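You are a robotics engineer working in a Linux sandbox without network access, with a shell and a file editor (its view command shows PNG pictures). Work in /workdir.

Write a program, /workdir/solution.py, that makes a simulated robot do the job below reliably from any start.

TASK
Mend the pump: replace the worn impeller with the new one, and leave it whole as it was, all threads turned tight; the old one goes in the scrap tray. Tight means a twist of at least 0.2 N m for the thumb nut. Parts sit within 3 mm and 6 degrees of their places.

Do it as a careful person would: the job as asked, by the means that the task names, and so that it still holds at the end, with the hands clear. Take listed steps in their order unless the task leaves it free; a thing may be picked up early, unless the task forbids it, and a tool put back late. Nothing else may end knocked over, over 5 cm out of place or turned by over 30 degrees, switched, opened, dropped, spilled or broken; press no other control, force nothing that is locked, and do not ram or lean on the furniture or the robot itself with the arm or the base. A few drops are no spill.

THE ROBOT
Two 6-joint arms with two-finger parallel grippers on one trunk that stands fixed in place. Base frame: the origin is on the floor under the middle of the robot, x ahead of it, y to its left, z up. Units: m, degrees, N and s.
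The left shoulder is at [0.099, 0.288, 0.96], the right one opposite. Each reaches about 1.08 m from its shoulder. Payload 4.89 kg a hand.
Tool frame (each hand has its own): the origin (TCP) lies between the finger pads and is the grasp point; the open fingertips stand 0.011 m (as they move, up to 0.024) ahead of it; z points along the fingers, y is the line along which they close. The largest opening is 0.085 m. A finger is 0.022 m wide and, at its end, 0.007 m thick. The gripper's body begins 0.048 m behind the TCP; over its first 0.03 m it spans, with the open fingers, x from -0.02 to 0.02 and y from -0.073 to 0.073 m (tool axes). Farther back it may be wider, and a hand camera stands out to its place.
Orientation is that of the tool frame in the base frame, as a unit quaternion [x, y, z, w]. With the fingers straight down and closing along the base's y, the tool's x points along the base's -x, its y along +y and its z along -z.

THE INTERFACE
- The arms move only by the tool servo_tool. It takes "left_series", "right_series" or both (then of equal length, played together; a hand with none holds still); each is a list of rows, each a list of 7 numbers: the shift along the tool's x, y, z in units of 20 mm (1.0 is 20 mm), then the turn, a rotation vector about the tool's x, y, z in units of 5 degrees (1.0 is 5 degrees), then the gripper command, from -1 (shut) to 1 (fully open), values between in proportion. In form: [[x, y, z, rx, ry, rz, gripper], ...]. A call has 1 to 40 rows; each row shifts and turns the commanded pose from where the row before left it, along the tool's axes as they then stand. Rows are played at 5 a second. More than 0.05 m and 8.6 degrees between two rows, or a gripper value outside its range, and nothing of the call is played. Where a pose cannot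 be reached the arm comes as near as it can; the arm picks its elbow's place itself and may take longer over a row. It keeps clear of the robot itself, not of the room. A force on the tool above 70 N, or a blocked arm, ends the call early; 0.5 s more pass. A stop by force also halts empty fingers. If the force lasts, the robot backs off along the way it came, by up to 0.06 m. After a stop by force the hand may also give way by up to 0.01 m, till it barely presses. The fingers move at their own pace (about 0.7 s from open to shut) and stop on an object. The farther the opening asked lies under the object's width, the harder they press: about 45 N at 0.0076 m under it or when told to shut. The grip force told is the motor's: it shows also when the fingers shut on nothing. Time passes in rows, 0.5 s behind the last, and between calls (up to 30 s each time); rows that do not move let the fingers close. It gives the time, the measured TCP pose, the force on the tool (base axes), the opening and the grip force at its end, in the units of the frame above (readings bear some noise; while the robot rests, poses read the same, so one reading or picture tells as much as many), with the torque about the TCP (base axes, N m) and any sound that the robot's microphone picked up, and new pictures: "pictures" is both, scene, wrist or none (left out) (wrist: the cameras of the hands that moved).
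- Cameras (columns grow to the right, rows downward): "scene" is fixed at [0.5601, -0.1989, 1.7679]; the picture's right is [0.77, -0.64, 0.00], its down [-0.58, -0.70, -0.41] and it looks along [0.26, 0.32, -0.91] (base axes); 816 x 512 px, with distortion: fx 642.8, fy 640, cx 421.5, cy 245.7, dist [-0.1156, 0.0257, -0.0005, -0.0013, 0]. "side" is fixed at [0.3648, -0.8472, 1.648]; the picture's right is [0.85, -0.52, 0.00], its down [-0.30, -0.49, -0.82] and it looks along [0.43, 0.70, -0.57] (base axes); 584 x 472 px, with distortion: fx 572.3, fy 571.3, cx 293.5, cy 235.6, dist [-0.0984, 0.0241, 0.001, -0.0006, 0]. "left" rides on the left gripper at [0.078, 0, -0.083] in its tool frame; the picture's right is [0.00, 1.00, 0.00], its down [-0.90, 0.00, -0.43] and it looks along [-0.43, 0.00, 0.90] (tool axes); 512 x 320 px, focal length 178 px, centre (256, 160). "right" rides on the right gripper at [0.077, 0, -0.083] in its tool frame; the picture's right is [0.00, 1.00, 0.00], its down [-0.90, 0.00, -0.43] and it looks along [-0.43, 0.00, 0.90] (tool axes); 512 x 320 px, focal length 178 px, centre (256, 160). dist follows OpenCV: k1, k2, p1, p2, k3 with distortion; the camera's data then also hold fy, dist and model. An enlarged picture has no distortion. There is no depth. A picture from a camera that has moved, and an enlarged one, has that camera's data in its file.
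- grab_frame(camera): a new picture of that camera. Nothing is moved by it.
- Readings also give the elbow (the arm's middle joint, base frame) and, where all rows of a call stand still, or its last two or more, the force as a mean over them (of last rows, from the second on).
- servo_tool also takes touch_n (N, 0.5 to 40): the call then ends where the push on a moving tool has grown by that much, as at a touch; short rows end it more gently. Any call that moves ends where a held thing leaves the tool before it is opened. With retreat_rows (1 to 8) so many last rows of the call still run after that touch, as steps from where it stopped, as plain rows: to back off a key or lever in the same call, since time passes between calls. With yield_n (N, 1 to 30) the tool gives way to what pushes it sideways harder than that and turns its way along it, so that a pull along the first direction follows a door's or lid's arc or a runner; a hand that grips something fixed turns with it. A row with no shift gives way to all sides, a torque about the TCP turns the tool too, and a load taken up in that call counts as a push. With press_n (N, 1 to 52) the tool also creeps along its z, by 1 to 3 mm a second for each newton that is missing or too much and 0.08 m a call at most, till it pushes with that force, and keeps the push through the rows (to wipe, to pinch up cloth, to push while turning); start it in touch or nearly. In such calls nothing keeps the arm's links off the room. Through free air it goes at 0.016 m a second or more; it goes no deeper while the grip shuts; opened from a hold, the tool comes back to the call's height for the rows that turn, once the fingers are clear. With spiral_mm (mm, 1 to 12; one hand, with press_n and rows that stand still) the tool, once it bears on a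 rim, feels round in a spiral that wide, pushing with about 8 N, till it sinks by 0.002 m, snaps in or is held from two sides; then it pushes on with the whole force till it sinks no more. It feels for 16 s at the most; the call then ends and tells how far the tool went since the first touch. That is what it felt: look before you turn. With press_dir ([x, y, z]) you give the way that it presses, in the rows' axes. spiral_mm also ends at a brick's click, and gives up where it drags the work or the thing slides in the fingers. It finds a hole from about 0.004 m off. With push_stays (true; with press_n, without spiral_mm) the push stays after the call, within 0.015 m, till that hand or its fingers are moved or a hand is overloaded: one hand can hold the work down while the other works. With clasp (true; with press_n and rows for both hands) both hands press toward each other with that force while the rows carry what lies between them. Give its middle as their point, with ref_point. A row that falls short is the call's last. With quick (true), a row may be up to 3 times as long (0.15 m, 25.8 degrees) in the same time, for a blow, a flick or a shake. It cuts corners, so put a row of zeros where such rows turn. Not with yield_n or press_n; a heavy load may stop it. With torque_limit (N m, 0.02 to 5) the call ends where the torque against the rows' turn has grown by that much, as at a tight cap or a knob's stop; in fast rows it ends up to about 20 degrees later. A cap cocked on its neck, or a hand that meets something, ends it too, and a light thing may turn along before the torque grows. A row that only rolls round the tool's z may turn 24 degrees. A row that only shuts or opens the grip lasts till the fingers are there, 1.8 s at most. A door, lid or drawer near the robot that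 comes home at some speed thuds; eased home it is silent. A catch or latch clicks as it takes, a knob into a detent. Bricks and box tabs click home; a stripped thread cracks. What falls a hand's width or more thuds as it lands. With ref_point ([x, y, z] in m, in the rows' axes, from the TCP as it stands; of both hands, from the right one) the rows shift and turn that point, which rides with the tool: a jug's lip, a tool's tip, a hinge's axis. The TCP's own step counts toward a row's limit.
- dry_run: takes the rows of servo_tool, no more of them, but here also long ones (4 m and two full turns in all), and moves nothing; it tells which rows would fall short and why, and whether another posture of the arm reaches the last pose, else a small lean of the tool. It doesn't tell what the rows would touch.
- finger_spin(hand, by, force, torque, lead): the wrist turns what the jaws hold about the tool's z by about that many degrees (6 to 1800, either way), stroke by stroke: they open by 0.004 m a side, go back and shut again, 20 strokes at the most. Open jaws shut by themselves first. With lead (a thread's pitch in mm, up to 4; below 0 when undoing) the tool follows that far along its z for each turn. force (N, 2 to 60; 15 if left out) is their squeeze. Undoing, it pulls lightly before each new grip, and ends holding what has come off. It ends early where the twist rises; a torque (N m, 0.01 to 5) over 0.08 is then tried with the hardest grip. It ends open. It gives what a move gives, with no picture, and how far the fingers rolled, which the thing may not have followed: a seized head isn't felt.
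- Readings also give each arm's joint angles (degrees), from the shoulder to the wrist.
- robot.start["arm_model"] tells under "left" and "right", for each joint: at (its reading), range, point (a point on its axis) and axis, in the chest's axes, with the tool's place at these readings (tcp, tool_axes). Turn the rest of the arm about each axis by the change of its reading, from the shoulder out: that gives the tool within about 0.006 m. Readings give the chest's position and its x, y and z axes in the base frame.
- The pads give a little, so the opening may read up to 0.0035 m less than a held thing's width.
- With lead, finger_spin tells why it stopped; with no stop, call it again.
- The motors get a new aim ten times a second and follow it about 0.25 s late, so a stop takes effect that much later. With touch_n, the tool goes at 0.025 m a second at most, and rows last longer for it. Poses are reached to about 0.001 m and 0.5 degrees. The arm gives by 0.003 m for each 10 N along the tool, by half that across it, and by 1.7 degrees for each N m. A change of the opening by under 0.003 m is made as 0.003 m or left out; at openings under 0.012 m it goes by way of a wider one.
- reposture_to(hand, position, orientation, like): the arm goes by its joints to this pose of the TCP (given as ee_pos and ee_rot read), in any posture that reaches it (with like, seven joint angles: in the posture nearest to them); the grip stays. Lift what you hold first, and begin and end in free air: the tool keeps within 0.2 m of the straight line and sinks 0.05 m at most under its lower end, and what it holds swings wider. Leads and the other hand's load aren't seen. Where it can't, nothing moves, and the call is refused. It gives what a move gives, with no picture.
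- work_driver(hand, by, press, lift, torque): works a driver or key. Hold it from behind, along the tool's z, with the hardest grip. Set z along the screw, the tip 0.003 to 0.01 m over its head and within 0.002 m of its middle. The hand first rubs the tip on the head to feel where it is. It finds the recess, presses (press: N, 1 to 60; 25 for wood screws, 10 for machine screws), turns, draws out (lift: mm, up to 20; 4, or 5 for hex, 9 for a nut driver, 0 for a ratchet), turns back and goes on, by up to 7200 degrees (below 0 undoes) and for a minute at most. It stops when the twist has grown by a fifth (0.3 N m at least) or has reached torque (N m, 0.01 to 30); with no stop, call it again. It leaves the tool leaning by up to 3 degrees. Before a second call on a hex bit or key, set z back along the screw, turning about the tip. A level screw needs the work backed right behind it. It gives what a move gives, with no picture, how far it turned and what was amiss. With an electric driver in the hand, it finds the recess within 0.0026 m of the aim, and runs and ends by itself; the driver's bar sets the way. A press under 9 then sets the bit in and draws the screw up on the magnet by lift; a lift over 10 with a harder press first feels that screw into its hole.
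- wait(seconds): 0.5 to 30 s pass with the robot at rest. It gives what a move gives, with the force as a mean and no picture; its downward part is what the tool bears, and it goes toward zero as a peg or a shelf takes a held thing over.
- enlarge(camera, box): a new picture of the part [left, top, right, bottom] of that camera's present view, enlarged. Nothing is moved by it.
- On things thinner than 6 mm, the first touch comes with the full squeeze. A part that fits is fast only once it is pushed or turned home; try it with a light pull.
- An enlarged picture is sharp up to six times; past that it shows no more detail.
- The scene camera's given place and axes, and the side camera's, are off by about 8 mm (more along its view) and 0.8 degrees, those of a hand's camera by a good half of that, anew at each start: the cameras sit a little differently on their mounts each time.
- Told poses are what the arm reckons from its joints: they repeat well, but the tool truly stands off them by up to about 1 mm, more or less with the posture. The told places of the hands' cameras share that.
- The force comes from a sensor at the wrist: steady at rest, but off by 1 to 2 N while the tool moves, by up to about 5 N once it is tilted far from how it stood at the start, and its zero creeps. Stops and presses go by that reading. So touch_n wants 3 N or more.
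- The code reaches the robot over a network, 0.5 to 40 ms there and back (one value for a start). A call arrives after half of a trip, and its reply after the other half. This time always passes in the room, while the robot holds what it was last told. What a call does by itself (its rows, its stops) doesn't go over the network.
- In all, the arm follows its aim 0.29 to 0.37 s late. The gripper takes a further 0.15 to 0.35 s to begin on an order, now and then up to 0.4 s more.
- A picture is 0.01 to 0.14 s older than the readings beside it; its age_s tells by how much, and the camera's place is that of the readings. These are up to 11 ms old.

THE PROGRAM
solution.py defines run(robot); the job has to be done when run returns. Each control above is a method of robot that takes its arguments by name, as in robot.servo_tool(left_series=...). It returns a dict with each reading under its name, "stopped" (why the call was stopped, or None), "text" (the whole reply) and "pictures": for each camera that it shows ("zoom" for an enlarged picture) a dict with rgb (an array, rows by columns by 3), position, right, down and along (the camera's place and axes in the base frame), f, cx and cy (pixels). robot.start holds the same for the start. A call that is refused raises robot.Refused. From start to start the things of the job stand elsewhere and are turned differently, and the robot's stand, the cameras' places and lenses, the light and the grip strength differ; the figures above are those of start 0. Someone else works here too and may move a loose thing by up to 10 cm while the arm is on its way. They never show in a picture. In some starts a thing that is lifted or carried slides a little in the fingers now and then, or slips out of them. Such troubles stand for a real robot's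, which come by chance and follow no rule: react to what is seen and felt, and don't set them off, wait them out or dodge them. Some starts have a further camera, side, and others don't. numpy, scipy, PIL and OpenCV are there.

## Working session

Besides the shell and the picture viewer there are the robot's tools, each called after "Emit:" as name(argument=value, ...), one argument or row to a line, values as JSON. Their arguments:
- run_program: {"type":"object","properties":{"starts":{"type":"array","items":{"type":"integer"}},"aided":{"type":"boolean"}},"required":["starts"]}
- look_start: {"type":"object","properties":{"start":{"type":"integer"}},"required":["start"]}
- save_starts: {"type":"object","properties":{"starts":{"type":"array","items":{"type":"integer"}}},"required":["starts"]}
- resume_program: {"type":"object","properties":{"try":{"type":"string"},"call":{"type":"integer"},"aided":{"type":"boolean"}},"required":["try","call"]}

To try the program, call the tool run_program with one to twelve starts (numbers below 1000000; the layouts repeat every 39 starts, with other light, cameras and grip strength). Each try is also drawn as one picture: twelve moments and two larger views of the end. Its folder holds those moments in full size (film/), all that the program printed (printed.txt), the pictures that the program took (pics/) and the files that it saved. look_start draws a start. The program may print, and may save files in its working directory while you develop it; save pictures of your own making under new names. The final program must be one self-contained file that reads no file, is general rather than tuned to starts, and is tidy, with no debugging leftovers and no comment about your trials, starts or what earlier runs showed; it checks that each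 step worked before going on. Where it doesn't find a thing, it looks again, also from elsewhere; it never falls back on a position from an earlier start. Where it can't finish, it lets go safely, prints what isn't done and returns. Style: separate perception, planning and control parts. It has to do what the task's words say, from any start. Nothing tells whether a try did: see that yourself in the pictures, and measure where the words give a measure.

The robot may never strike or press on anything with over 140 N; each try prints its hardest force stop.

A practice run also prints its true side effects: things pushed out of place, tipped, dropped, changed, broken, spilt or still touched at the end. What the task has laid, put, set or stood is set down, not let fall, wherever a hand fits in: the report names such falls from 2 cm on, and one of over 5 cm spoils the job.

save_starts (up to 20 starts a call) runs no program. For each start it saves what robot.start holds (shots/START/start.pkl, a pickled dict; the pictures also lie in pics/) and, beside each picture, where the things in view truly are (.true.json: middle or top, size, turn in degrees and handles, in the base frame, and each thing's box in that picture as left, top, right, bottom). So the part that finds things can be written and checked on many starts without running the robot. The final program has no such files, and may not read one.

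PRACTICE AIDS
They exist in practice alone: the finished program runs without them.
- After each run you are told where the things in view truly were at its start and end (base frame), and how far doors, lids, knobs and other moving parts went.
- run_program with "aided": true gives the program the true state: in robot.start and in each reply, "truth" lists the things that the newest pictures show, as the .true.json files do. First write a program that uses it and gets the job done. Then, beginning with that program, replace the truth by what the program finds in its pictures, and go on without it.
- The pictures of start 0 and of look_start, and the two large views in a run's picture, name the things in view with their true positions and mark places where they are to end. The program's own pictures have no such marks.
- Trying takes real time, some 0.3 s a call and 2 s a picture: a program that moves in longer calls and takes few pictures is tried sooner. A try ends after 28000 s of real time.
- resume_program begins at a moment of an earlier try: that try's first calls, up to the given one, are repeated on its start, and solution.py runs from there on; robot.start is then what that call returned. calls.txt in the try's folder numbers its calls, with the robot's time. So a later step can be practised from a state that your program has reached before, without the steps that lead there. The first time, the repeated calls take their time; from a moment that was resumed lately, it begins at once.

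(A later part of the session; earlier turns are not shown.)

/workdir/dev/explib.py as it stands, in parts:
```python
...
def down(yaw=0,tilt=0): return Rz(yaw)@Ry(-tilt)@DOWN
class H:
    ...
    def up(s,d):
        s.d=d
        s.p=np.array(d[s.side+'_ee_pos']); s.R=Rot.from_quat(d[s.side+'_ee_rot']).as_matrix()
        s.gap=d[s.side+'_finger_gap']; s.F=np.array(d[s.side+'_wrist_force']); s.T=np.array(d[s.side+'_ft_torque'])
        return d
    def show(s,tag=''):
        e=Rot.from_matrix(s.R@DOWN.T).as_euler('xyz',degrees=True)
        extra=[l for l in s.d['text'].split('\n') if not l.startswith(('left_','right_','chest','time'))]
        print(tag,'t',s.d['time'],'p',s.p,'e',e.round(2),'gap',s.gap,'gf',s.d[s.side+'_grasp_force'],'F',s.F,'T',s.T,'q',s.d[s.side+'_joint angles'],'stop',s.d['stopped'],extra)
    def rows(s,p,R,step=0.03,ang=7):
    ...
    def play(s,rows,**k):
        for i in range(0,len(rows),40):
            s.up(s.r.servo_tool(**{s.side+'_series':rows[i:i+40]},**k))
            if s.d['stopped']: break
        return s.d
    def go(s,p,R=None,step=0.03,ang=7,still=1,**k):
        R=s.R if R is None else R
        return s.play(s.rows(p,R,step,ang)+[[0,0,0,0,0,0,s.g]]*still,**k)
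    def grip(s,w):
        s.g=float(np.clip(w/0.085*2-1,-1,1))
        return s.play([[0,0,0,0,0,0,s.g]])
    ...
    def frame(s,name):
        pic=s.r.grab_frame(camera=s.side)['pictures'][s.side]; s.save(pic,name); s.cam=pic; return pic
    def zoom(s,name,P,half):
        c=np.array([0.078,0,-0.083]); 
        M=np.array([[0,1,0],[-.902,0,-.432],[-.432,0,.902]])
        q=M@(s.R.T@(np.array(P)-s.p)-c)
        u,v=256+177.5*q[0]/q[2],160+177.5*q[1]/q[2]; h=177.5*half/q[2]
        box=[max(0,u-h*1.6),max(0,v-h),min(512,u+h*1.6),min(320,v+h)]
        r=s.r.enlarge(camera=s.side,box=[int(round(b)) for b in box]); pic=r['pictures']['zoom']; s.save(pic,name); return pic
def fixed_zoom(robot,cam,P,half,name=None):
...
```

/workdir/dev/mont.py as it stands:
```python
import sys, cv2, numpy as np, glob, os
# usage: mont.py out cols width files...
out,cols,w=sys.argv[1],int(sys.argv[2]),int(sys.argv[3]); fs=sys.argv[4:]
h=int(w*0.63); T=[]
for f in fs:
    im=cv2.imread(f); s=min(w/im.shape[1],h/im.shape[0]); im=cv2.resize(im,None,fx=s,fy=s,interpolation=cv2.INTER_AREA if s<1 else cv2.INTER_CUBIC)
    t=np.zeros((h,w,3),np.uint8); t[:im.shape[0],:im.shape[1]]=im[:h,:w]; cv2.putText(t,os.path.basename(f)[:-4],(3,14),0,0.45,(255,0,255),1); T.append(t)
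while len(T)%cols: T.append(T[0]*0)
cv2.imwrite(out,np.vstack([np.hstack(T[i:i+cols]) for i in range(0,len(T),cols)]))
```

View /workdir/dev/m.png

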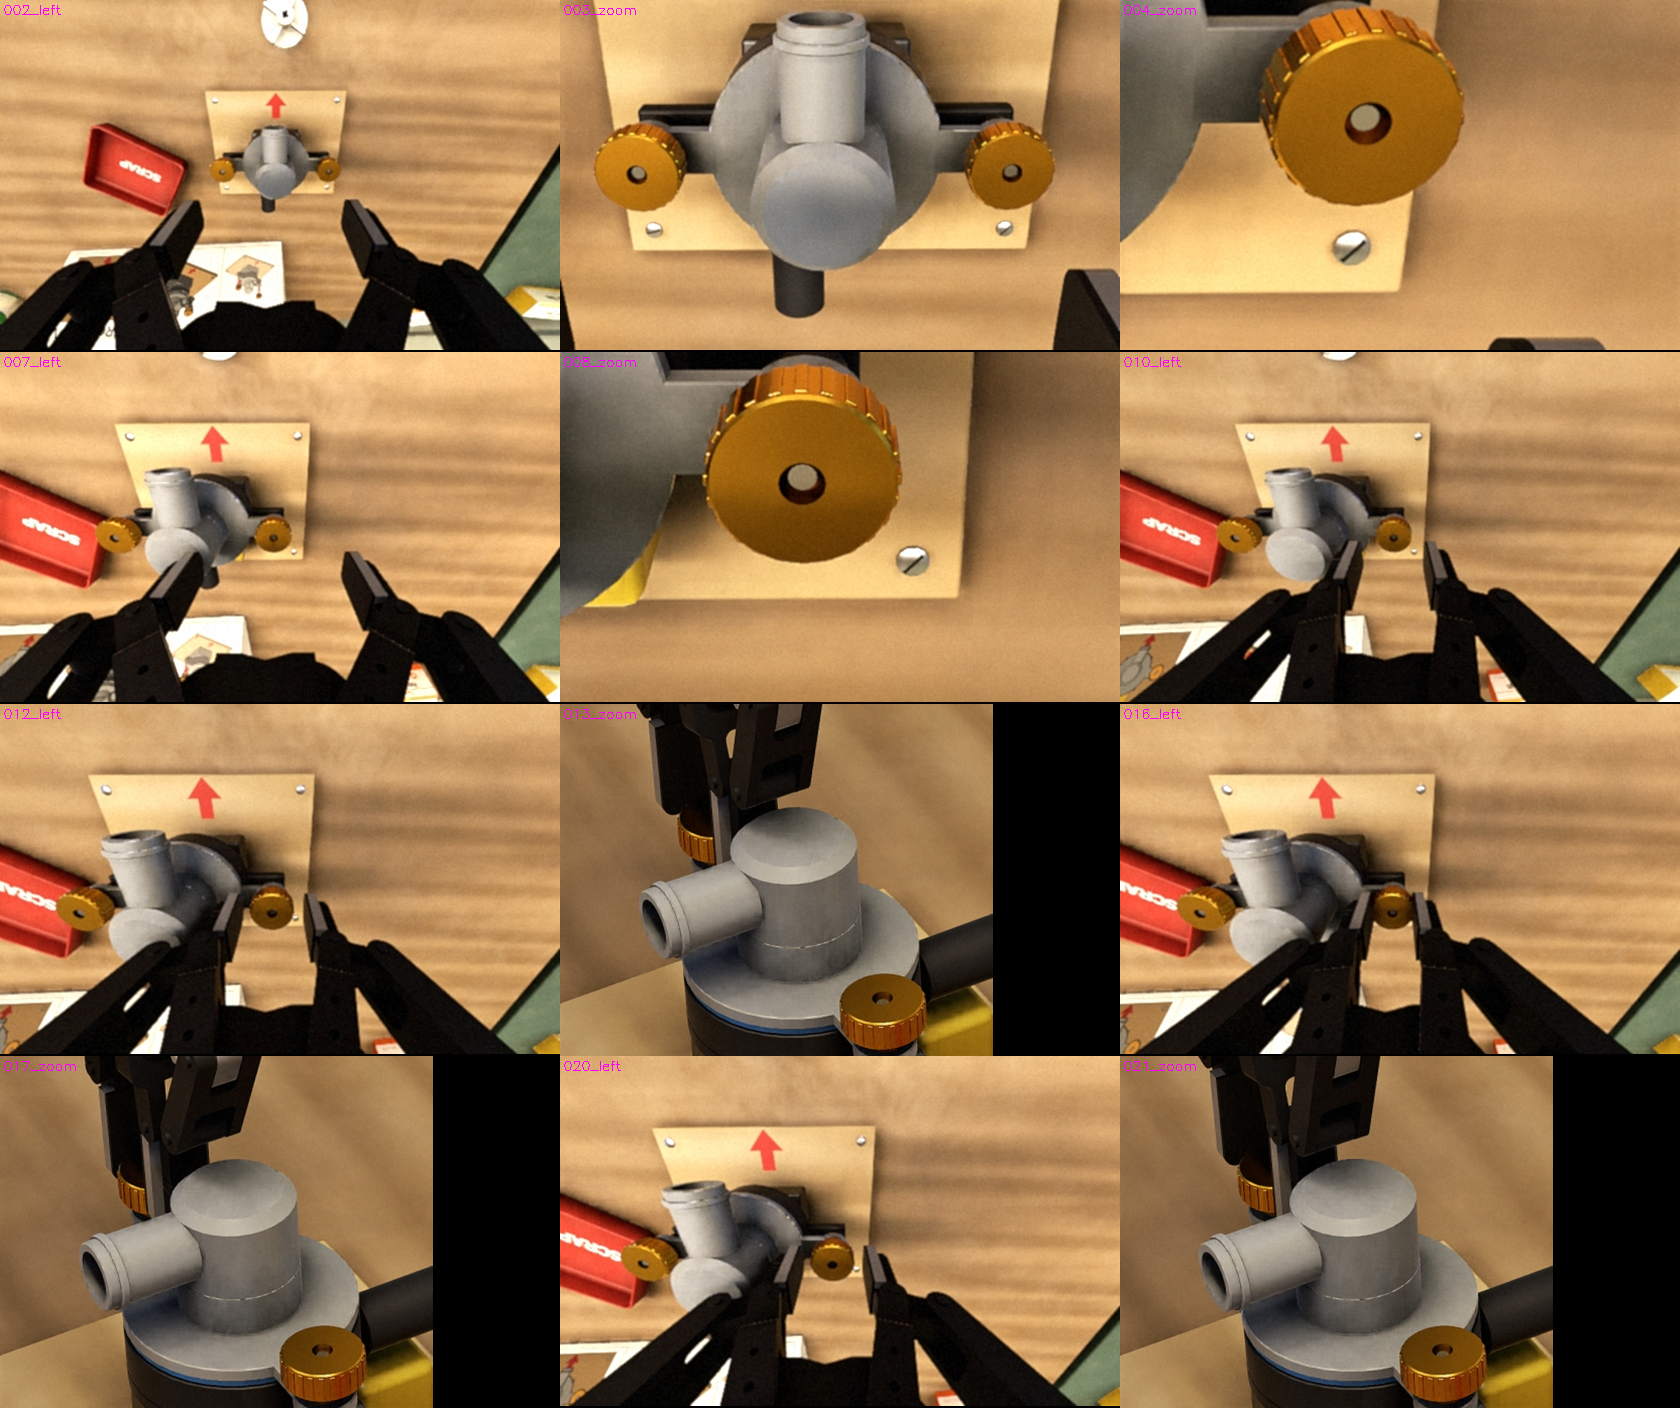

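```bash
cd /workdir; cat > dev/e2.py <<'EOF'
def run(robot):
    L=H(robot,'left'); C=np.array([0.835,0.16,0.80])
    L.show()
    for i in range(4):
        r=L.up(robot.finger_spin(hand='left',by=-1800,force=20,lead=-1.0)); L.show('spin')
        if r['left_grasp_force']>5: break
    L.g=-1
    L.frame('b5')
    fixed_zoom(robot,'side',C+[0,.06,.02],0.04)
    L.go(L.p+[0,0,0.03],step=0.01); L.show()
    L.frame('b6')
    L.zoom('b7',L.p+[0,0,-0.02],0.03)
    fixed_zoom(robot,'side',C+[0,.06,.03],0.04)
EOF
cat dev/explib.py dev/e2.py > solution.py
```

```text
(no output)
```

Emit:
resume_program(
  try="003_start0",
  call=16,
  aided=true,
)

```text
start 0: the program ran to its end; ended at 332 s after 12 calls; force stops 0; side effects: pump nut0 is still touched; picture: runs/004_start0/film.png
truly, at the start (base frame, m): new impeller middle [0.679, 0.171, 0.739], turned 104.0 degrees; pump cover middle [0.829, 0.16, 0.821], turned -90.0 degrees; thumb nut middle [0.835, 0.22, 0.809], turned -90.0 degrees; thumb nut middle [0.835, 0.1, 0.809], turned -90.0 degrees; scrap tray top [0.873, -0.06, 0.729], turned -121.0 degrees
truly, at the end (base frame, m): new impeller middle [0.679, 0.171, 0.739], turned 104.0 degrees; pump cover middle [0.828, 0.159, 0.821], turned -90.0 degrees; thumb nut middle [0.835, 0.22, 0.851], turned 38.0 degrees; thumb nut middle [0.835, 0.1, 0.809], turned -90.0 degrees; scrap tray top [0.873, -0.06, 0.729], turned -121.0 degrees; scrap tray middle [0.873, -0.06, 0.737], turned -121.0 degrees; leaflet middle [1.134, -0.038, 0.858], turned -87.0 degrees
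 t 49.7 p [0.8352 0.22   0.8325] e [-0.57 -0.   -0.34] gap 0.039 gf 0.0 F [ 0.  -0.5  0. ] T [ 0.05 -0.01  0.01] q [4.7, 50.6, 0.0, 62.6, 113.3, 89.4, 4.3] stop None ['fingers rolled: -360.0', 'strokes: 4']
spin t 118.6 p [0.835  0.2201 0.8349] e [  0.05   0.25 149.73] gap 0.039 gf 0.0 F [ 0.1 -0.3 -0.3] T [0.04 0.02 0.05] q [4.8, 50.4, 0.0, 62.7, 113.4, 89.7, 154.6] stop None ['fingers rolled: -870.0', 'strokes: 6']
spin t 181.2 p [0.8346 0.2195 0.8373] e [ -0.83   0.01 148.9 ] gap 0.039 gf 0.1 F [0.  0.1 0.4] T [-0.02 -0.02  0.01] q [5.1, 50.3, 0.0, 62.6, 113.2, 90.7, 154.0] stop None ['fingers rolled: -720.0', 'strokes: 5']
spin t 263.4 p [0.8353 0.22   0.839 ] e [ 0.71 -0.94 48.05] gap 0.0397 gf 0.0 F [-0.5  0.   0.4] T [ 0.   -0.06  0.03] q [5.2, 50.4, 0.0, 62.0, 112.5, 91.2, 53.2] stop None ['fingers rolled: -598.0', 'strokes: 8']
spin t 329.9 p [0.8352 0.2194 0.8457] e [ 0.86 -1.59 53.63] gap 0.0269 gf 45.3 F [ 0.1 -0.7 -0.4] T [0.08 0.   0.03] q [5.4, 50.1, 0.0, 61.7, 112.0, 91.8, 59.1] stop it has come off its thread and is still held ['fingers rolled: -518.0', 'strokes: 8', 'stopped: it has come off its thread and is still held']
 t 331.6 p [0.835  0.2194 0.8757] e [ 0.86 -1.59 53.63] gap 0.0269 gf 44.4 F [ 0.1 -0.3  0. ] T [0.04 0.02 0.02] q [5.4, 48.4, 0.0, 60.1, 108.7, 91.8, 59.1] stop None ["left joints allow a turn about the tool's z of: [230.0, -110.0]"]
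```

```bash
cd /workdir; cat runs/004_start0/calls.txt | tail -14; python3 dev/mont.py dev/m.png 3 560 $(ls runs/004_start0/pics/*.png | tail -5)
```

```text
15 10.4 s enlarge
16 49.7 s finger_spin
17 118.6 s finger_spin
18 181.2 s finger_spin
19 263.4 s finger_spin
20 329.9 s finger_spin
21 329.9 s grab_frame
22 330.0 s grab_frame
23 330.0 s enlarge
24 331.6 s servo_tool
25 331.7 s grab_frame
26 331.7 s enlarge
27 331.7 s grab_frame
28 331.8 s enlarge
```

View /workdir/dev/m.png

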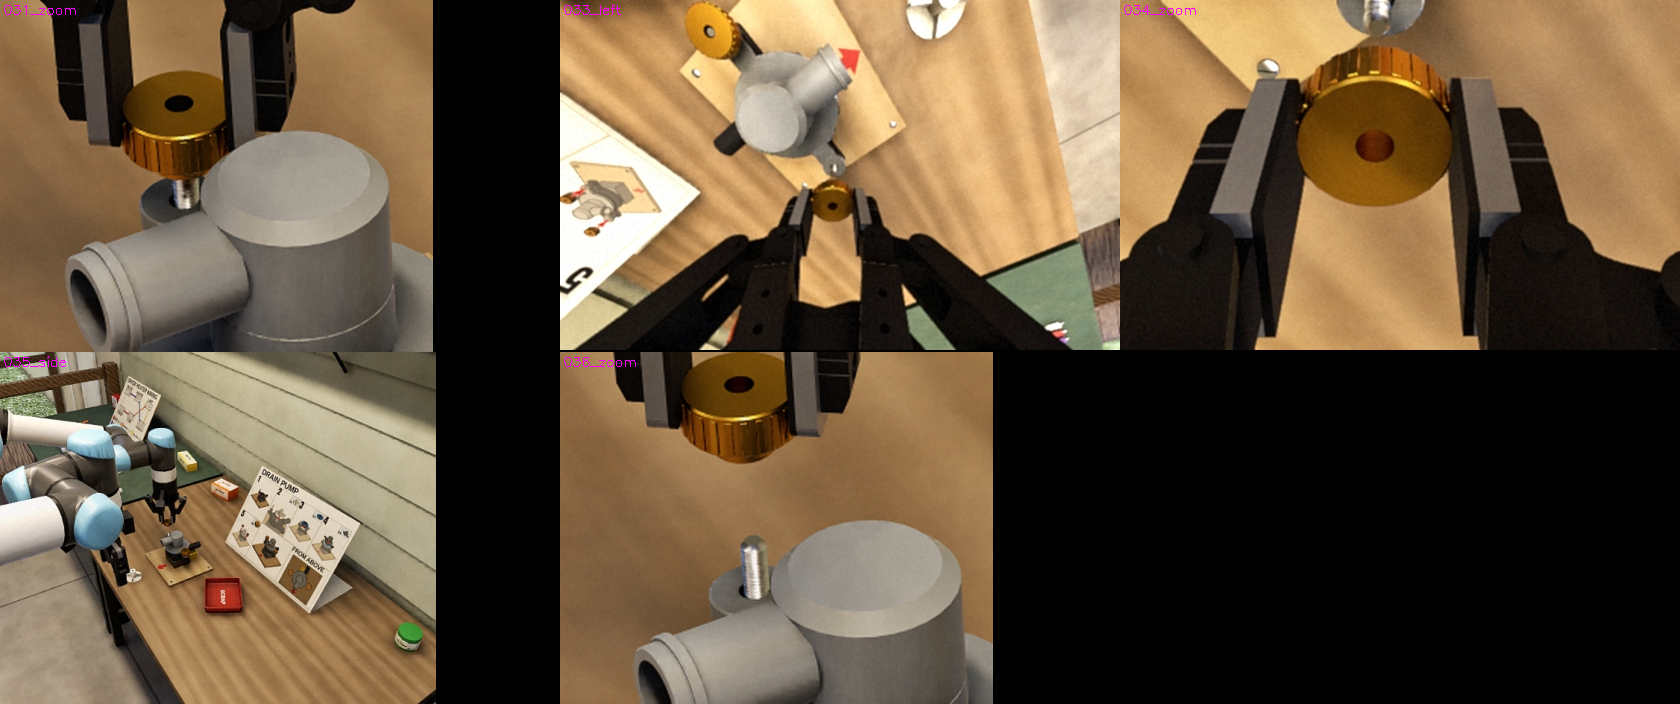

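```bash
cd /workdir; cat > dev/e3.py <<'EOF'
def run(robot):
    t0=time.time()
    L=H(robot,'left'); C=np.array([0.835,0.16,0.80]); L.g=-1
    L.go([0.76,0.36,0.88],down(0)); L.show()
    L.go([0.76,0.36,0.765],down(0)); L.show()
    L.go([0.76,0.36,0.745],down(0),step=0.002,touch_n=4); L.show('touch')
    L.grip(0.04); L.show()
    L.go([0.76,0.36,0.80],down(0)); L.zoom('nut_table',[.76,.36,.735],0.03)
    L.go([0.80,0.2,0.90],down(0)); 
    L.go([0.835,0.10,0.87],down(0)); L.show()
    q6=L.d['left_joint angles'][6]
    L.go([0.835,0.10,0.87],down(-165-q6),ang=8.5); L.show()
    L.go([0.835,0.10,0.831],L.R,step=0.01); L.show()
    print('real',time.time()-t0)
    for i in range(12):
        L.grip(0.018); L.show('shut')
        try:
            L.play([[0,0,-0.9/20/14,0,0,-330/14/5,L.g]]*14+[[0,0,-0.05,0,0,0,L.g]]*2+[[0,0,0,0,0,0,L.g]]*2)
        except robot.Refused as e:
            print(e)
            L.play([[0,0,0,0,0,-330/14/5,L.g]]*14+[[0,0,-0.145/2,0,0,0,L.g]]*2+[[0,0,0,0,0,0,L.g]]*2)
        L.show('rolled')
        if L.F[2]>-2: break
        L.play([[0,0,0.1,0,0,0,L.g]]); L.show('down')
        L.grip(0.036); L.show('open')
        L.play([[0,0,0,0,0,330/14/5,L.g]]*14); L.show('back')
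        print('real',time.time()-t0)
    fixed_zoom(robot,'side',C+[0,-.06,.02],0.04)
    L.go(L.p+[0,0,0.03],step=0.01); L.show()
    L.zoom('b7',L.p+[0,0,-0.02],0.03)
EOF
cat dev/explib.py dev/e3.py > solution.py
```

```text
(no output)
```

Emit:
resume_program(
  try="004_start0",
  call=24,
)

```text
start 0: the program ran to its end; ended at 429 s after 46 calls; force stops 0; side effects: pump nut1 is still touched; picture: runs/005_start0/film.png
truly, at the start (base frame, m): new impeller middle [0.679, 0.171, 0.739], turned 104.0 degrees; pump cover middle [0.829, 0.16, 0.821], turned -90.0 degrees; thumb nut middle [0.835, 0.22, 0.809], turned -90.0 degrees; thumb nut middle [0.835, 0.1, 0.809], turned -90.0 degrees; scrap tray top [0.873, -0.06, 0.729], turned -121.0 degrees
truly, at the end (base frame, m): new impeller middle [0.679, 0.171, 0.739], turned 104.0 degrees; pump cover middle [0.828, 0.159, 0.821], turned -90.0 degrees; thumb nut middle [0.76, 0.36, 0.733], turned -16.0 degrees; thumb nut middle [0.835, 0.1, 0.848], turned 62.0 degrees; scrap tray top [0.873, -0.06, 0.729], turned -121.0 degrees; scrap tray middle [0.873, -0.06, 0.737], turned -121.0 degrees; leaflet middle [1.134, -0.038, 0.858], turned -87.0 degrees
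406.0 p [0.8353 0.1005 0.838 ] e [ -0.06   0.22 152.09] gap 0.0358 gf 0.1 F [-0.3 -0.2  0.3] T [ 0.   -0.05  0.04] q [13.2, 56.1, 0.0, 51.3, 107.6, 90.0, 165.3] stop None ["left joints allow a turn about the tool's z of: [340.0, -10.0]"]
back t 409.6 p [0.835  0.1006 0.8378] e [  -0.     -0.11 -178.05] gap 0.0358 gf 0.1 F [-0.1  0.1  0. ] T [-0.03 -0.01  0.03] q [13.2, 56.3, 0.0, 50.9, 107.1, 89.9, -164.9] stop None ["left joints allow a turn about the tool's z of: [10.0, -340.0]"]
real 141.3522551059723
shut t 411.4 p [0.8352 0.0998 0.8382] e [   0.23   -0.12 -178.17] gap 0.0259 gf 43.6 F [ 1.  -4.6  0.2] T [ 0.   -0.02  0.05] q [13.2, 56.2, 0.0, 51.0, 107.2, 89.8, -165.0] stop None ["left joints allow a turn about the tool's z of: [10.0, -340.0]"]
rolled t 415.7 p [0.8351 0.0997 0.8389] e [ -0.06   0.22 151.87] gap 0.0259 gf 43.7 F [-0.7 -3.  -3. ] T [ 0.02 -0.07 -0.02] q [13.2, 56.1, 0.0, 51.2, 107.5, 90.0, 165.1] stop None ["left joints allow a turn about the tool's z of: [340.0, -10.0]"]
down t 416.5 p [0.8351 0.0997 0.8389] e [ -0.06   0.22 151.87] gap 0.0259 gf 43.9 F [-2.1 -2.7  0.5] T [ 0.02 -0.1  -0.02] q [13.2, 56.1, 0.0, 51.2, 107.5, 90.0, 165.1] stop None ["left joints allow a turn about the tool's z of: [340.0, -10.0]"]
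open t 417.8 p [0.8356 0.1007 0.8389] e [ -0.06   0.22 151.87] gap 0.0358 gf 0.1 F [0.1 0.  0.2] T [-0.02 -0.02  0.  ] q [13.2, 56.1, 0.0, 51.1, 107.5, 90.0, 165.1] stop None ["left joints allow a turn about the tool's z of: [340.0, -10.0]"]
back t 421.2 p [0.8352 0.1008 0.8394] e [   0.11   -0.12 -178.28] gap 0.0365 gf 0.1 F [ 0.1 -0.4  0.1] T [0.05 0.   0.04] q [13.2, 56.2, 0.0, 50.9, 107.0, 89.9, -165.1] stop None ["left joints allow a turn about the tool's z of: [10.0, -340.0]"]
real 161.10422158241272
shut t 423.1 p [0.8353 0.1    0.8394] e [   0.23   -0.12 -178.28] gap 0.0259 gf 44.1 F [ 1.3 -4.4  0.3] T [0.06 0.01 0.06] q [13.2, 56.1, 0.0, 50.9, 107.1, 89.7, -165.1] stop None ["left joints allow a turn about the tool's z of: [10.0, -340.0]"]
rolled t 427.3 p [0.8353 0.1001 0.8428] e [ -0.03   0.11 151.98] gap 0.0259 gf 44.1 F [ 0.  -0.5  0.1] T [ 0.06 -0.01  0.02] q [13.2, 56.0, 0.0, 50.9, 106.9, 90.0, 165.2] stop None ["left joints allow a turn about the tool's z of: [340.0, -10.0]"]
 t 429.0 p [0.8351 0.1    0.8724] e [ -0.03   0.11 151.98] gap 0.0259 gf 43.9 F [ 0.2 -0.2 -0.6] T [0.03 0.   0.01] q [13.2, 54.5, 0.0, 49.1, 103.7, 90.0, 165.2] stop None ["left joints allow a turn about the tool's z of: [340.0, -10.0]"]
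```

```bash
cat /workdir/runs/005_start0/printed.txt | cut -c1-215
```

```text
 t 334.1 p [0.7602 0.3596 0.8806] e [-0.   -0.11  0.11] gap 0.0269 gf 44.3 F [-0.1 -0.2  0. ] T [ 0.03 -0.04  0.03] q [-6.1, 35.0, 0.0, 83.2, 118.4, 89.9, -5.9] stop None ["left joints allow a turn about the tool's 
 t 335.7 p [0.7595 0.3602 0.7645] e [-0.   -0.11  0.23] gap 0.0269 gf 44.5 F [-0.2  0.  -0.1] T [ 0.01 -0.05  0.02] q [-6.1, 44.0, 0.0, 87.5, 131.6, 89.9, -6.0] stop None ["left joints allow a turn about the tool's 
touch t 337.3 p [0.7601 0.3604 0.7585] e [-0.   -0.11  0.23] gap 0.0269 gf 44.6 F [-0.2 -0.6  0.9] T [ 0.07 -0.05  0.04] q [-6.1, 44.5, 0.0, 87.6, 132.2, 90.0, -6.0] stop stopped in row 5 (left hand): the force on t
 t 338.5 p [0.7601 0.3604 0.7585] e [-0.   -0.11  0.23] gap 0.0397 gf 0.0 F [-0.3 -0.6  0.8] T [ 0.09 -0.07  0.05] q [-6.2, 44.5, 0.0, 87.5, 132.2, 89.9, -6.0] stop None ["left joints allow a turn about the tool's z
 t 343.7 p [0.8353 0.1    0.8701] e [0.   0.   0.11] gap 0.0397 gf 0.0 F [0.2 0.  0. ] T [-0.01  0.02  0.03] q [13.2, 54.8, 0.0, 49.0, 103.8, 90.0, 13.4] stop None ["left joints allow a turn about the tool's z of: [
 t 348.9 p [0.8354 0.1001 0.8707] e [   0.46   -0.01 -177.94] gap 0.04 gf 0.1 F [-0.2 -0.2  0.6] T [ 0.03 -0.06  0.02] q [13.1, 54.7, 0.0, 49.0, 103.8, 89.6, -164.8] stop None ["left joints allow a turn about the to
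 t 350.6 p [0.835  0.1    0.8313] e [   0.46   -0.12 -177.82] gap 0.0397 gf 0.1 F [ 0.   0.1 -0.2] T [-0.02 -0.03  0.03] q [13.1, 56.5, 0.0, 51.5, 108.1, 89.6, -164.7] stop None ["left joints allow a turn about the 
real 26.51525640487671
shut t 352.4 p [0.835  0.0997 0.8314] e [   0.46   -0.12 -177.94] gap 0.0262 gf 44.3 F [-1.7 -2.5  0.7] T [0.02 0.02 0.04] q [13.1, 56.5, 0.0, 51.5, 108.1, 89.6, -164.7] stop None ["left joints allow a turn about th
rolled t 356.6 p [0.8348 0.1    0.8322] e [  0.08   0.14 152.23] gap 0.0262 gf 43.9 F [-0.9 -2.4 -3.3] T [ 0.15 -0.1   0.03] q [13.2, 56.4, 0.0, 51.5, 108.1, 89.9, 165.4] stop None ["left joints allow a turn about t
down t 357.5 p [0.8349 0.1    0.8322] e [  0.08   0.14 152.23] gap 0.0262 gf 43.7 F [-2.1 -2.5  0.5] T [ 0.23 -0.07  0.02] q [13.2, 56.5, 0.0, 51.4, 108.0, 89.8, 165.4] stop None ["left joints allow a turn about the
open t 358.9 p [0.8357 0.1005 0.8322] e [  0.08   0.14 151.98] gap 0.0365 gf 0.0 F [-0.1 -0.3  0.3] T [ 0.03 -0.03  0.02] q [13.2, 56.6, 0.0, 51.3, 107.9, 89.9, 165.1] stop None ["left joints allow a turn about the 
back t 362.4 p [0.8352 0.1007 0.8323] e [   0.11   -0.23 -178.05] gap 0.0365 gf 0.0 F [-0.1 -0.4  0.5] T [ 0.03 -0.01  0.02] q [13.1, 56.5, 0.0, 51.3, 107.7, 89.8, -165.0] stop None ["left joints allow a turn about 
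real 52.626835346221924
shut t 364.2 p [0.8352 0.0998 0.8325] e [   0.23   -0.12 -178.17] gap 0.0259 gf 44.2 F [ 1.4 -4.3  0.1] T [ 0.06 -0.01  0.03] q [13.2, 56.5, 0.0, 51.3, 107.8, 89.7, -165.0] stop None ["left joints allow a turn about
rolled t 368.5 p [0.8349 0.0998 0.8335] e [  0.06   0.25 151.87] gap 0.0259 gf 43.7 F [-0.8 -2.8 -3. ] T [ 0.02 -0.08  0.  ] q [13.2, 56.4, 0.0, 51.5, 108.1, 89.9, 165.1] stop None ["left joints allow a turn about t
down t 369.3 p [0.8349 0.0998 0.8335] e [  0.06   0.25 151.87] gap 0.0259 gf 43.8 F [-2.  -2.7  0.1] T [ 0.05 -0.06 -0.01] q [13.2, 56.4, 0.0, 51.5, 108.0, 89.8, 165.1] stop None ["left joints allow a turn about the
open t 370.6 p [0.8351 0.1002 0.8336] e [  0.06   0.25 151.87] gap 0.0365 gf 0.0 F [ 0.1 -0.8  0.4] T [ 0.1  -0.02  0.04] q [13.2, 56.4, 0.0, 51.5, 108.0, 89.8, 165.1] stop None ["left joints allow a turn about the 
back t 374.0 p [0.8348 0.1    0.8337] e [   0.11   -0.   -178.28] gap 0.0365 gf 0.0 F [-0.2 -0.3  0.3] T [ 0.03 -0.04  0.01] q [13.2, 56.4, 0.0, 51.3, 107.7, 89.9, -165.1] stop None ["left joints allow a turn about 
real 79.78318786621094
shut t 375.9 p [0.8357 0.0999 0.834 ] e [   0.23    0.11 -177.94] gap 0.0259 gf 43.9 F [ 4.1 -2.8  0.2] T [0.18 0.05 0.01] q [13.2, 56.4, 0.0, 51.3, 107.9, 89.8, -164.7] stop None ["left joints allow a turn about th
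rolled t 380.1 p [0.8356 0.0995 0.8348] e [  0.03   0.36 152.23] gap 0.0259 gf 43.7 F [ 2.  -5.  -3.7] T [ 0.11 -0.07  0.01] q [13.2, 56.3, 0.0, 51.4, 108.0, 89.9, 165.5] stop None ["left joints allow a turn about t
down t 380.9 p [0.8355 0.0995 0.8347] e [ -0.08   0.33 152.23] gap 0.0259 gf 44.1 F [ 2.8 -3.6 -0.1] T [ 0.11 -0.01  0.  ] q [13.3, 56.3, 0.0, 51.5, 108.1, 90.0, 165.5] stop None ["left joints allow a turn about the
open t 382.2 p [0.8348 0.1002 0.8346] e [  0.17   0.28 151.98] gap 0.0358 gf 0.1 F [ 0.3 -0.4  0.5] T [0.06 0.01 0.01] q [13.2, 56.2, 0.0, 51.6, 108.0, 89.8, 165.2] stop None ["left joints allow a turn about the too
back t 385.6 p [0.8353 0.1005 0.835 ] e [   0.      0.   -178.17] gap 0.0365 gf 0.0 F [ 0.1 -0.4  0.3] T [0.07 0.   0.02] q [13.2, 56.4, 0.0, 51.1, 107.5, 90.0, -165.0] stop None ["left joints allow a turn about the
real 102.45358800888062
shut t 387.7 p [0.8355 0.0996 0.8352] e [   0.11   -0.   -178.05] gap 0.0259 gf 43.7 F [ 3.  -3.8  0.1] T [0.11 0.   0.  ] q [13.2, 56.4, 0.0, 51.2, 107.6, 89.9, -164.9] stop None ["left joints allow a turn about th
rolled t 391.9 p [0.8353 0.0996 0.8361] e [ -0.03   0.11 151.98] gap 0.0259 gf 44.2 F [ 2.2 -4.9 -3.6] T [ 0.11 -0.03 -0.01] q [13.3, 56.3, 0.0, 51.2, 107.6, 90.0, 165.3] stop None ["left joints allow a turn about t
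down t 392.8 p [0.8353 0.0996 0.8361] e [ -0.14   0.08 151.98] gap 0.0259 gf 43.8 F [ 1.4 -4.4 -1.5] T [ 0.14 -0.08  0.  ] q [13.3, 56.3, 0.0, 51.2, 107.6, 90.0, 165.3] stop None ["left joints allow a turn about the
open t 394.4 p [0.8353 0.0995 0.8361] e [ -0.14   0.08 152.09] gap 0.0358 gf 0.0 F [-0.1 -0.3  0.5] T [ 0.04 -0.06  0.01] q [13.3, 56.3, 0.0, 51.1, 107.6, 90.0, 165.4] stop None ["left joints allow a turn about the 
back t 397.9 p [0.8352 0.101  0.8365] e [   0.11   -0.23 -178.28] gap 0.0358 gf 0.0 F [ 0.4 -0.1  0.2] T [0.02 0.04 0.03] q [13.1, 56.3, 0.0, 51.0, 107.2, 89.9, -165.1] stop None ["left joints allow a turn about the
real 123.01194977760315
shut t 399.7 p [0.835  0.0999 0.8367] e [   0.34   -0.12 -178.28] gap 0.0259 gf 43.6 F [ 1.1 -4.2 -0.1] T [ 0.   -0.03  0.05] q [13.2, 56.3, 0.0, 51.0, 107.3, 89.7, -165.1] stop None ["left joints allow a turn about
rolled t 403.9 p [0.8348 0.0999 0.8376] e [ -0.08   0.33 151.62] gap 0.0259 gf 43.6 F [ 2.5 -4.6 -2.7] T [-0.02 -0.07 -0.02] q [13.2, 56.1, 0.0, 51.5, 107.8, 90.0, 164.8] stop None ["left joints allow a turn about t
down t 404.8 p [0.8348 0.0999 0.8375] e [ -0.06   0.22 151.62] gap 0.0259 gf 44.0 F [-1.4 -2.4  1.2] T [ 0.01 -0.05 -0.01] q [13.2, 56.1, 0.0, 51.3, 107.7, 90.0, 164.8] stop None ["left joints allow a turn about the
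open t 406.0 p [0.8353 0.1005 0.838 ] e [ -0.06   0.22 152.09] gap 0.0358 gf 0.1 F [-0.3 -0.2  0.3] T [ 0.   -0.05  0.04] q [13.2, 56.1, 0.0, 51.3, 107.6, 90.0, 165.3] stop None ["left joints allow a turn about the 
back t 409.6 p [0.835  0.1006 0.8378] e [  -0.     -0.11 -178.05] gap 0.0358 gf 0.1 F [-0.1  0.1  0. ] T [-0.03 -0.01  0.03] q [13.2, 56.3, 0.0, 50.9, 107.1, 89.9, -164.9] stop None ["left joints allow a turn about 
real 141.3522551059723
shut t 411.4 p [0.8352 0.0998 0.8382] e [   0.23   -0.12 -178.17] gap 0.0259 gf 43.6 F [ 1.  -4.6  0.2] T [ 0.   -0.02  0.05] q [13.2, 56.2, 0.0, 51.0, 107.2, 89.8, -165.0] stop None ["left joints allow a turn about
rolled t 415.7 p [0.8351 0.0997 0.8389] e [ -0.06   0.22 151.87] gap 0.0259 gf 43.7 F [-0.7 -3.  -3. ] T [ 0.02 -0.07 -0.02] q [13.2, 56.1, 0.0, 51.2, 107.5, 90.0, 165.1] stop None ["left joints allow a turn about t
down t 416.5 p [0.8351 0.0997 0.8389] e [ -0.06   0.22 151.87] gap 0.0259 gf 43.9 F [-2.1 -2.7  0.5] T [ 0.02 -0.1  -0.02] q [13.2, 56.1, 0.0, 51.2, 107.5, 90.0, 165.1] stop None ["left joints allow a turn about the
open t 417.8 p [0.8356 0.1007 0.8389] e [ -0.06   0.22 151.87] gap 0.0358 gf 0.1 F [0.1 0.  0.2] T [-0.02 -0.02  0.  ] q [13.2, 56.1, 0.0, 51.1, 107.5, 90.0, 165.1] stop None ["left joints allow a turn about the too
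back t 421.2 p [0.8352 0.1008 0.8394] e [   0.11   -0.12 -178.28] gap 0.0365 gf 0.1 F [ 0.1 -0.4  0.1] T [0.05 0.   0.04] q [13.2, 56.2, 0.0, 50.9, 107.0, 89.9, -165.1] stop None ["left joints allow a turn about the
real 161.10422158241272
shut t 423.1 p [0.8353 0.1    0.8394] e [   0.23   -0.12 -178.28] gap 0.0259 gf 44.1 F [ 1.3 -4.4  0.3] T [0.06 0.01 0.06] q [13.2, 56.1, 0.0, 50.9, 107.1, 89.7, -165.1] stop None ["left joints allow a turn about th
rolled t 427.3 p [0.8353 0.1001 0.8428] e [ -0.03   0.11 151.98] gap 0.0259 gf 44.1 F [ 0.  -0.5  0.1] T [ 0.06 -0.01  0.02] q [13.2, 56.0, 0.0, 50.9, 106.9, 90.0, 165.2] stop None ["left joints allow a turn about t
 t 429.0 p [0.8351 0.1    0.8724] e [ -0.03   0.11 151.98] gap 0.0259 gf 43.9 F [ 0.2 -0.2 -0.6] T [0.03 0.   0.01] q [13.2, 54.5, 0.0, 49.1, 103.7, 90.0, 165.2] stop None ["left joints allow a turn about the tool's
```

```bash
cd /workdir; python3 - <<'EOF'
s=open('dev/explib.py').read()
s=s.replace("""not l.startswith(('left_','right_','chest','time'))]""","""not l.startswith(('left','right','chest','time','stopped'))]""")
s=s.replace("""'q',s.d[s.side+'_joint angles'],""","""'q6',s.d[s.side+'_joint angles'][6],""")
s+='''
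def turn_to(L,p,q6):
    "go to p with upright tool and roll joint q6, the long way if needed"
    cur=L.d[L.side+'_joint angles'][6]; yaw=np.degrees(np.arctan2(-L.R[1,0],-L.R[0,0]))
    d=q6-cur
    n=int(abs(d)//23)
    if n: L.play([[0,0,0,0,0,-np.sign(d)*23/5,L.g]]*n)
    L.go(p,down(yaw+d))
def views(L,name,P,half,qs,dz=0.10,back=0.0):
    for q in qs:
        turn_to(L,np.array(P)+[0,0,dz],q)
        L.go(np.array(P)+[0,0,dz]-L.R[:,0]*back,L.R,still=2)
        L.zoom(f'{name}_{q}',P,half)
def unscrew(L,P):
    P=np.array(P)
    L.g=0.036/0.085*2-1
    L.go(P+[0,0,0.07]); turn_to(L,P+[0,0,0.05],-168)
    L.go(P+[0,0,0.022],L.R,step=0.01)
    go=L.g; gs=0.016/0.085*2-1
    for i in range(12):
        pre=[]
        if i: pre=[[0,0,0.1,0,0,0,gs],[0,0,0,0,0,0,go]]+[[0,0,0,0,0,336/14/5,go]]*14
        L.g=gs
        L.play(pre+[[0,0,0,0,0,0,gs]]+[[0,0,-0.9/20/14,0,0,-336/14/5,gs]]*14+[[0,0,-0.1,0,0,0,gs]]+[[0,0,0,0,0,0,gs]]*2)
        L.show('rolled')
        if L.F[2]>-2: break
    L.go(L.p+[0,0,0.06],step=0.02)
def put(L,P,z0,w,R=None):
    L.go([P[0],P[1],L.p[2]],R); L.go([P[0],P[1],z0+0.008]); L.go([P[0],P[1],z0-0.01],step=0.002,touch_n=4); L.show('put')
    p,R=L.p.copy(),L.R.copy()
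    L.grip(w); L.go(L.p+[0,0,0.06])
    return p,R
'''
open('dev/explib.py','w').write(s)
EOF
cat > dev/e4.py <<'EOF'
def run(robot):
    t0=time.time()
    L=H(robot,'left'); C=np.array([0.835,0.06,0.80])
    L.go(C+[0,0,0.12],down(0))
    L.frame('full0')
    views(L,'pump',C,0.065,[0,80,160,-80,-160],dz=0.12,back=0.03)
    L.go(L.p+[0,0,0.02])
    unscrew(L,C+[0,0.06,0.009]); turn_to(L,L.p,0); L.zoom('nut_hand',L.p+[0,0,-0.02],0.025)
    put(L,[0.80,0.30],0.757,0.04,down(0)); L.go(L.p+[0,0,0.09])
    unscrew(L,C+[0,-0.06,0.009]); turn_to(L,L.p,0)
    put(L,[0.80,0.36],0.757,0.04,down(0)); 
    views(L,'nut',[0.80,0.36,0.735],0.025,[0,90],dz=0.07)
    L.go(L.p+[0,0,0.12]); L.grip(0.085)
    views(L,'cover',C,0.065,[-80,90,0],dz=0.11,back=0.03)
    L.grip(0.06)
    L.go(C+[0,0,0.09],down(0)); L.go(C+[0,0,0.047],down(0),step=0.005,touch_n=6); L.show('cover down')
    L.grip(0.03); L.show('cover grip')
    L.zoom('cover_hand0',L.p+[0,0,-0.04],0.06)
    for k in range(3):
        L.go(L.p+[0,0,0.004],step=0.002,still=2); L.show('lift')
    L.go(L.p+[0,0,0.04],step=0.01); L.show('lift')
    L.zoom('cover_hand1',L.p+[0,0,-0.04],0.06)
    fixed_zoom(robot,'side',C+[0,0,.03],0.08)
    put(L,[0.72,0.28],0.776,0.06,down(0))
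    L.go(L.p+[0,0,0.08]); L.grip(0.085)
    views(L,'plate',C,0.065,[-80,90,0],dz=0.10,back=0.03)
    fixed_zoom(robot,'side',C,0.06)
    L.grip(0.05)
    L.go(C+[0,0,0.06],down(0)); L.go(C+[0,0,0.022],down(0),step=0.005,touch_n=6); L.show('plate down')
    L.grip(0.015); L.show('plate grip')
    for k in range(3):
        L.go(L.p+[0,0,0.004],step=0.002,still=2); L.show('lift')
    L.go(L.p+[0,0,0.05],step=0.01); L.show('lift')
    L.zoom('plate_hand1',L.p+[0,0,-0.03],0.05)
    fixed_zoom(robot,'side',C+[0,0,.03],0.07)
    put(L,[0.72,0.42],0.76,0.05,down(0))
    L.go(L.p+[0,0,0.08]); L.grip(0.085)
    views(L,'old',C+[0,0,-0.01],0.05,[-80,90,0],dz=0.09,back=0.03)
    fixed_zoom(robot,'side',C,0.06)
    print('real',time.time()-t0)
EOF
cat dev/explib.py dev/e4.py > solution.py
```

```text
(no output)
```

Emit:
run_program(
  starts=[1],
  aided=true,
)

```text
start 1: the program ran to its end; ended at 293 s after 143 calls; force stops 0; side effects: none; picture: runs/006_start1/film.png
truly, at the start (base frame, m): new impeller middle [0.673, -0.09, 0.739], turned -26.0 degrees; pump cover middle [0.829, 0.06, 0.821], turned -90.0 degrees; thumb nut middle [0.835, 0.12, 0.809], turned -90.0 degrees; thumb nut middle [0.835, 0.0, 0.809], turned -90.0 degrees; scrap tray top [0.855, -0.158, 0.729], turned 157.0 degrees; scrap tray middle [0.855, -0.158, 0.737], turned 157.0 degrees
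truly, at the end (base frame, m): new impeller middle [0.673, -0.09, 0.739], turned -26.0 degrees; inlet plate middle [0.72, 0.42, 0.737], turned -90.0 degrees; pump cover middle [0.714, 0.279, 0.75], turned -90.0 degrees; thumb nut middle [0.799, 0.299, 0.733], turned -54.0 degrees; thumb nut middle [0.799, 0.359, 0.733], turned -47.0 degrees; worn impeller middle [0.835, 0.06, 0.791], turned -90.0 degrees; scrap tray top [0.855, -0.158, 0.729], turned 157.0 degrees; scrap tray middle [0.855, -0.158, 0.737], turned 157.0 degrees; leaflet middle [1.137, 0.003, 0.858], turned -80.0 degrees
.23 -0.   -0.23] gap 0.0267 gf 44.8 F [0.5 0.4 0.6] T [-0.05  0.04  0.01] q6 -6.0 stop stopped in row 7 (left hand): the force on the tool changed by as much as was asked; the commanded pose now lies on the row's line, as far along as the tool got []
cover down t 215.3 p [0.8349 0.0601 0.847 ] e [0. 0. 0.] gap 0.0604 gf 0.0 F [-0.1  0.8  0. ] T [-0.11  0.    0.02] q6 15.9 stop None []
cover grip t 216.8 p [0.8349 0.0601 0.8469] e [-0.11  0.    0.  ] gap 0.0419 gf 44.9 F [0.2 0.4 0.2] T [-0.08  0.01 -0.01] q6 15.9 stop None []
lift t 218.5 p [0.8347 0.0598 0.8507] e [0. 0. 0.] gap 0.0419 gf 44.8 F [ 0.   0.8 -0.8] T [-0.12  0.01  0.  ] q6 15.9 stop None []
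lift t 220.2 p [0.8347 0.06   0.8545] e [0. 0. 0.] gap 0.0419 gf 45.3 F [ 0.5 -0.2 -0.8] T [ 0.01  0.07 -0.01] q6 15.9 stop None []
lift t 221.9 p [0.8346 0.06   0.8585] e [0. 0. 0.] gap 0.0419 gf 44.7 F [ 0.1  0.1 -0.2] T [-0.01  0.02 -0.01] q6 15.9 stop None []
lift t 223.8 p [0.8348 0.06   0.8986] e [0. 0. 0.] gap 0.0419 gf 44.5 F [ 0.   0.2 -1. ] T [-0.04 -0.01 -0.01] q6 15.9 stop None []
put t 230.3 p [0.7201 0.2797 0.7759] e [0. 0. 0.] gap 0.0419 gf 45.1 F [0.9 0.  0.5] T [-0.05  0.08 -0.02] q6 0.6 stop stopped in row 7 (left hand): the force on the tool changed by as much as was asked; the commanded pose now lies on the row's line, as far along as the tool got []
plate down t 255.9 p [0.8355 0.0602 0.8219] e [-0.11 -0.11  0.34] gap 0.0505 gf 0.0 F [0.1 0.1 0.3] T [-0.02  0.02  0.  ] q6 16.1 stop None []
plate grip t 257.4 p [0.8355 0.0602 0.8221] e [-0.11 -0.11  0.34] gap 0.03 gf 44.7 F [0.2 0.2 1.1] T [-0.04  0.05  0.01] q6 16.1 stop None []
lift t 259.1 p [0.8355 0.0601 0.8255] e [-0.11 -0.11  0.34] gap 0.03 gf 44.9 F [ 0.4  0.1 -0.4] T [-0.03  0.07  0.  ] q6 16.1 stop None []
lift t 260.8 p [0.8356 0.0601 0.8295] e [-0.11 -0.11  0.34] gap 0.03 gf 44.5 F [ 0.   0.2 -0.6] T [-0.04  0.02 -0.01] q6 16.1 stop None []
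lift t 262.5 p [0.8356 0.0603 0.8337] e [-0.11 -0.11  0.34] gap 0.03 gf 44.8 F [ 0.3  0.6 -0.6] T [-0.08  0.05 -0.02] q6 16.1 stop None []
lift t 264.6 p [0.8351 0.0594 0.8833] e [-0.11 -0.11  0.34] gap 0.03 gf 45.4 F [ 0.3  0.5 -0.2] T [-0.07  0.04 -0.01] q6 16.2 stop None []
put t 271.8 p [0.7201 0.4204 0.7597] e [ 0.   -0.11 -0.11] gap 0.03 gf 44.5 F [0.5 0.2 1. ] T [-0.02  0.07  0.  ] q6 -11.9 stop stopped in row 7 (left hand): the force on the tool changed by as much as was asked; the commanded pose now lies on the row's line, as far along as the tool got []
real 445.44643235206604
```

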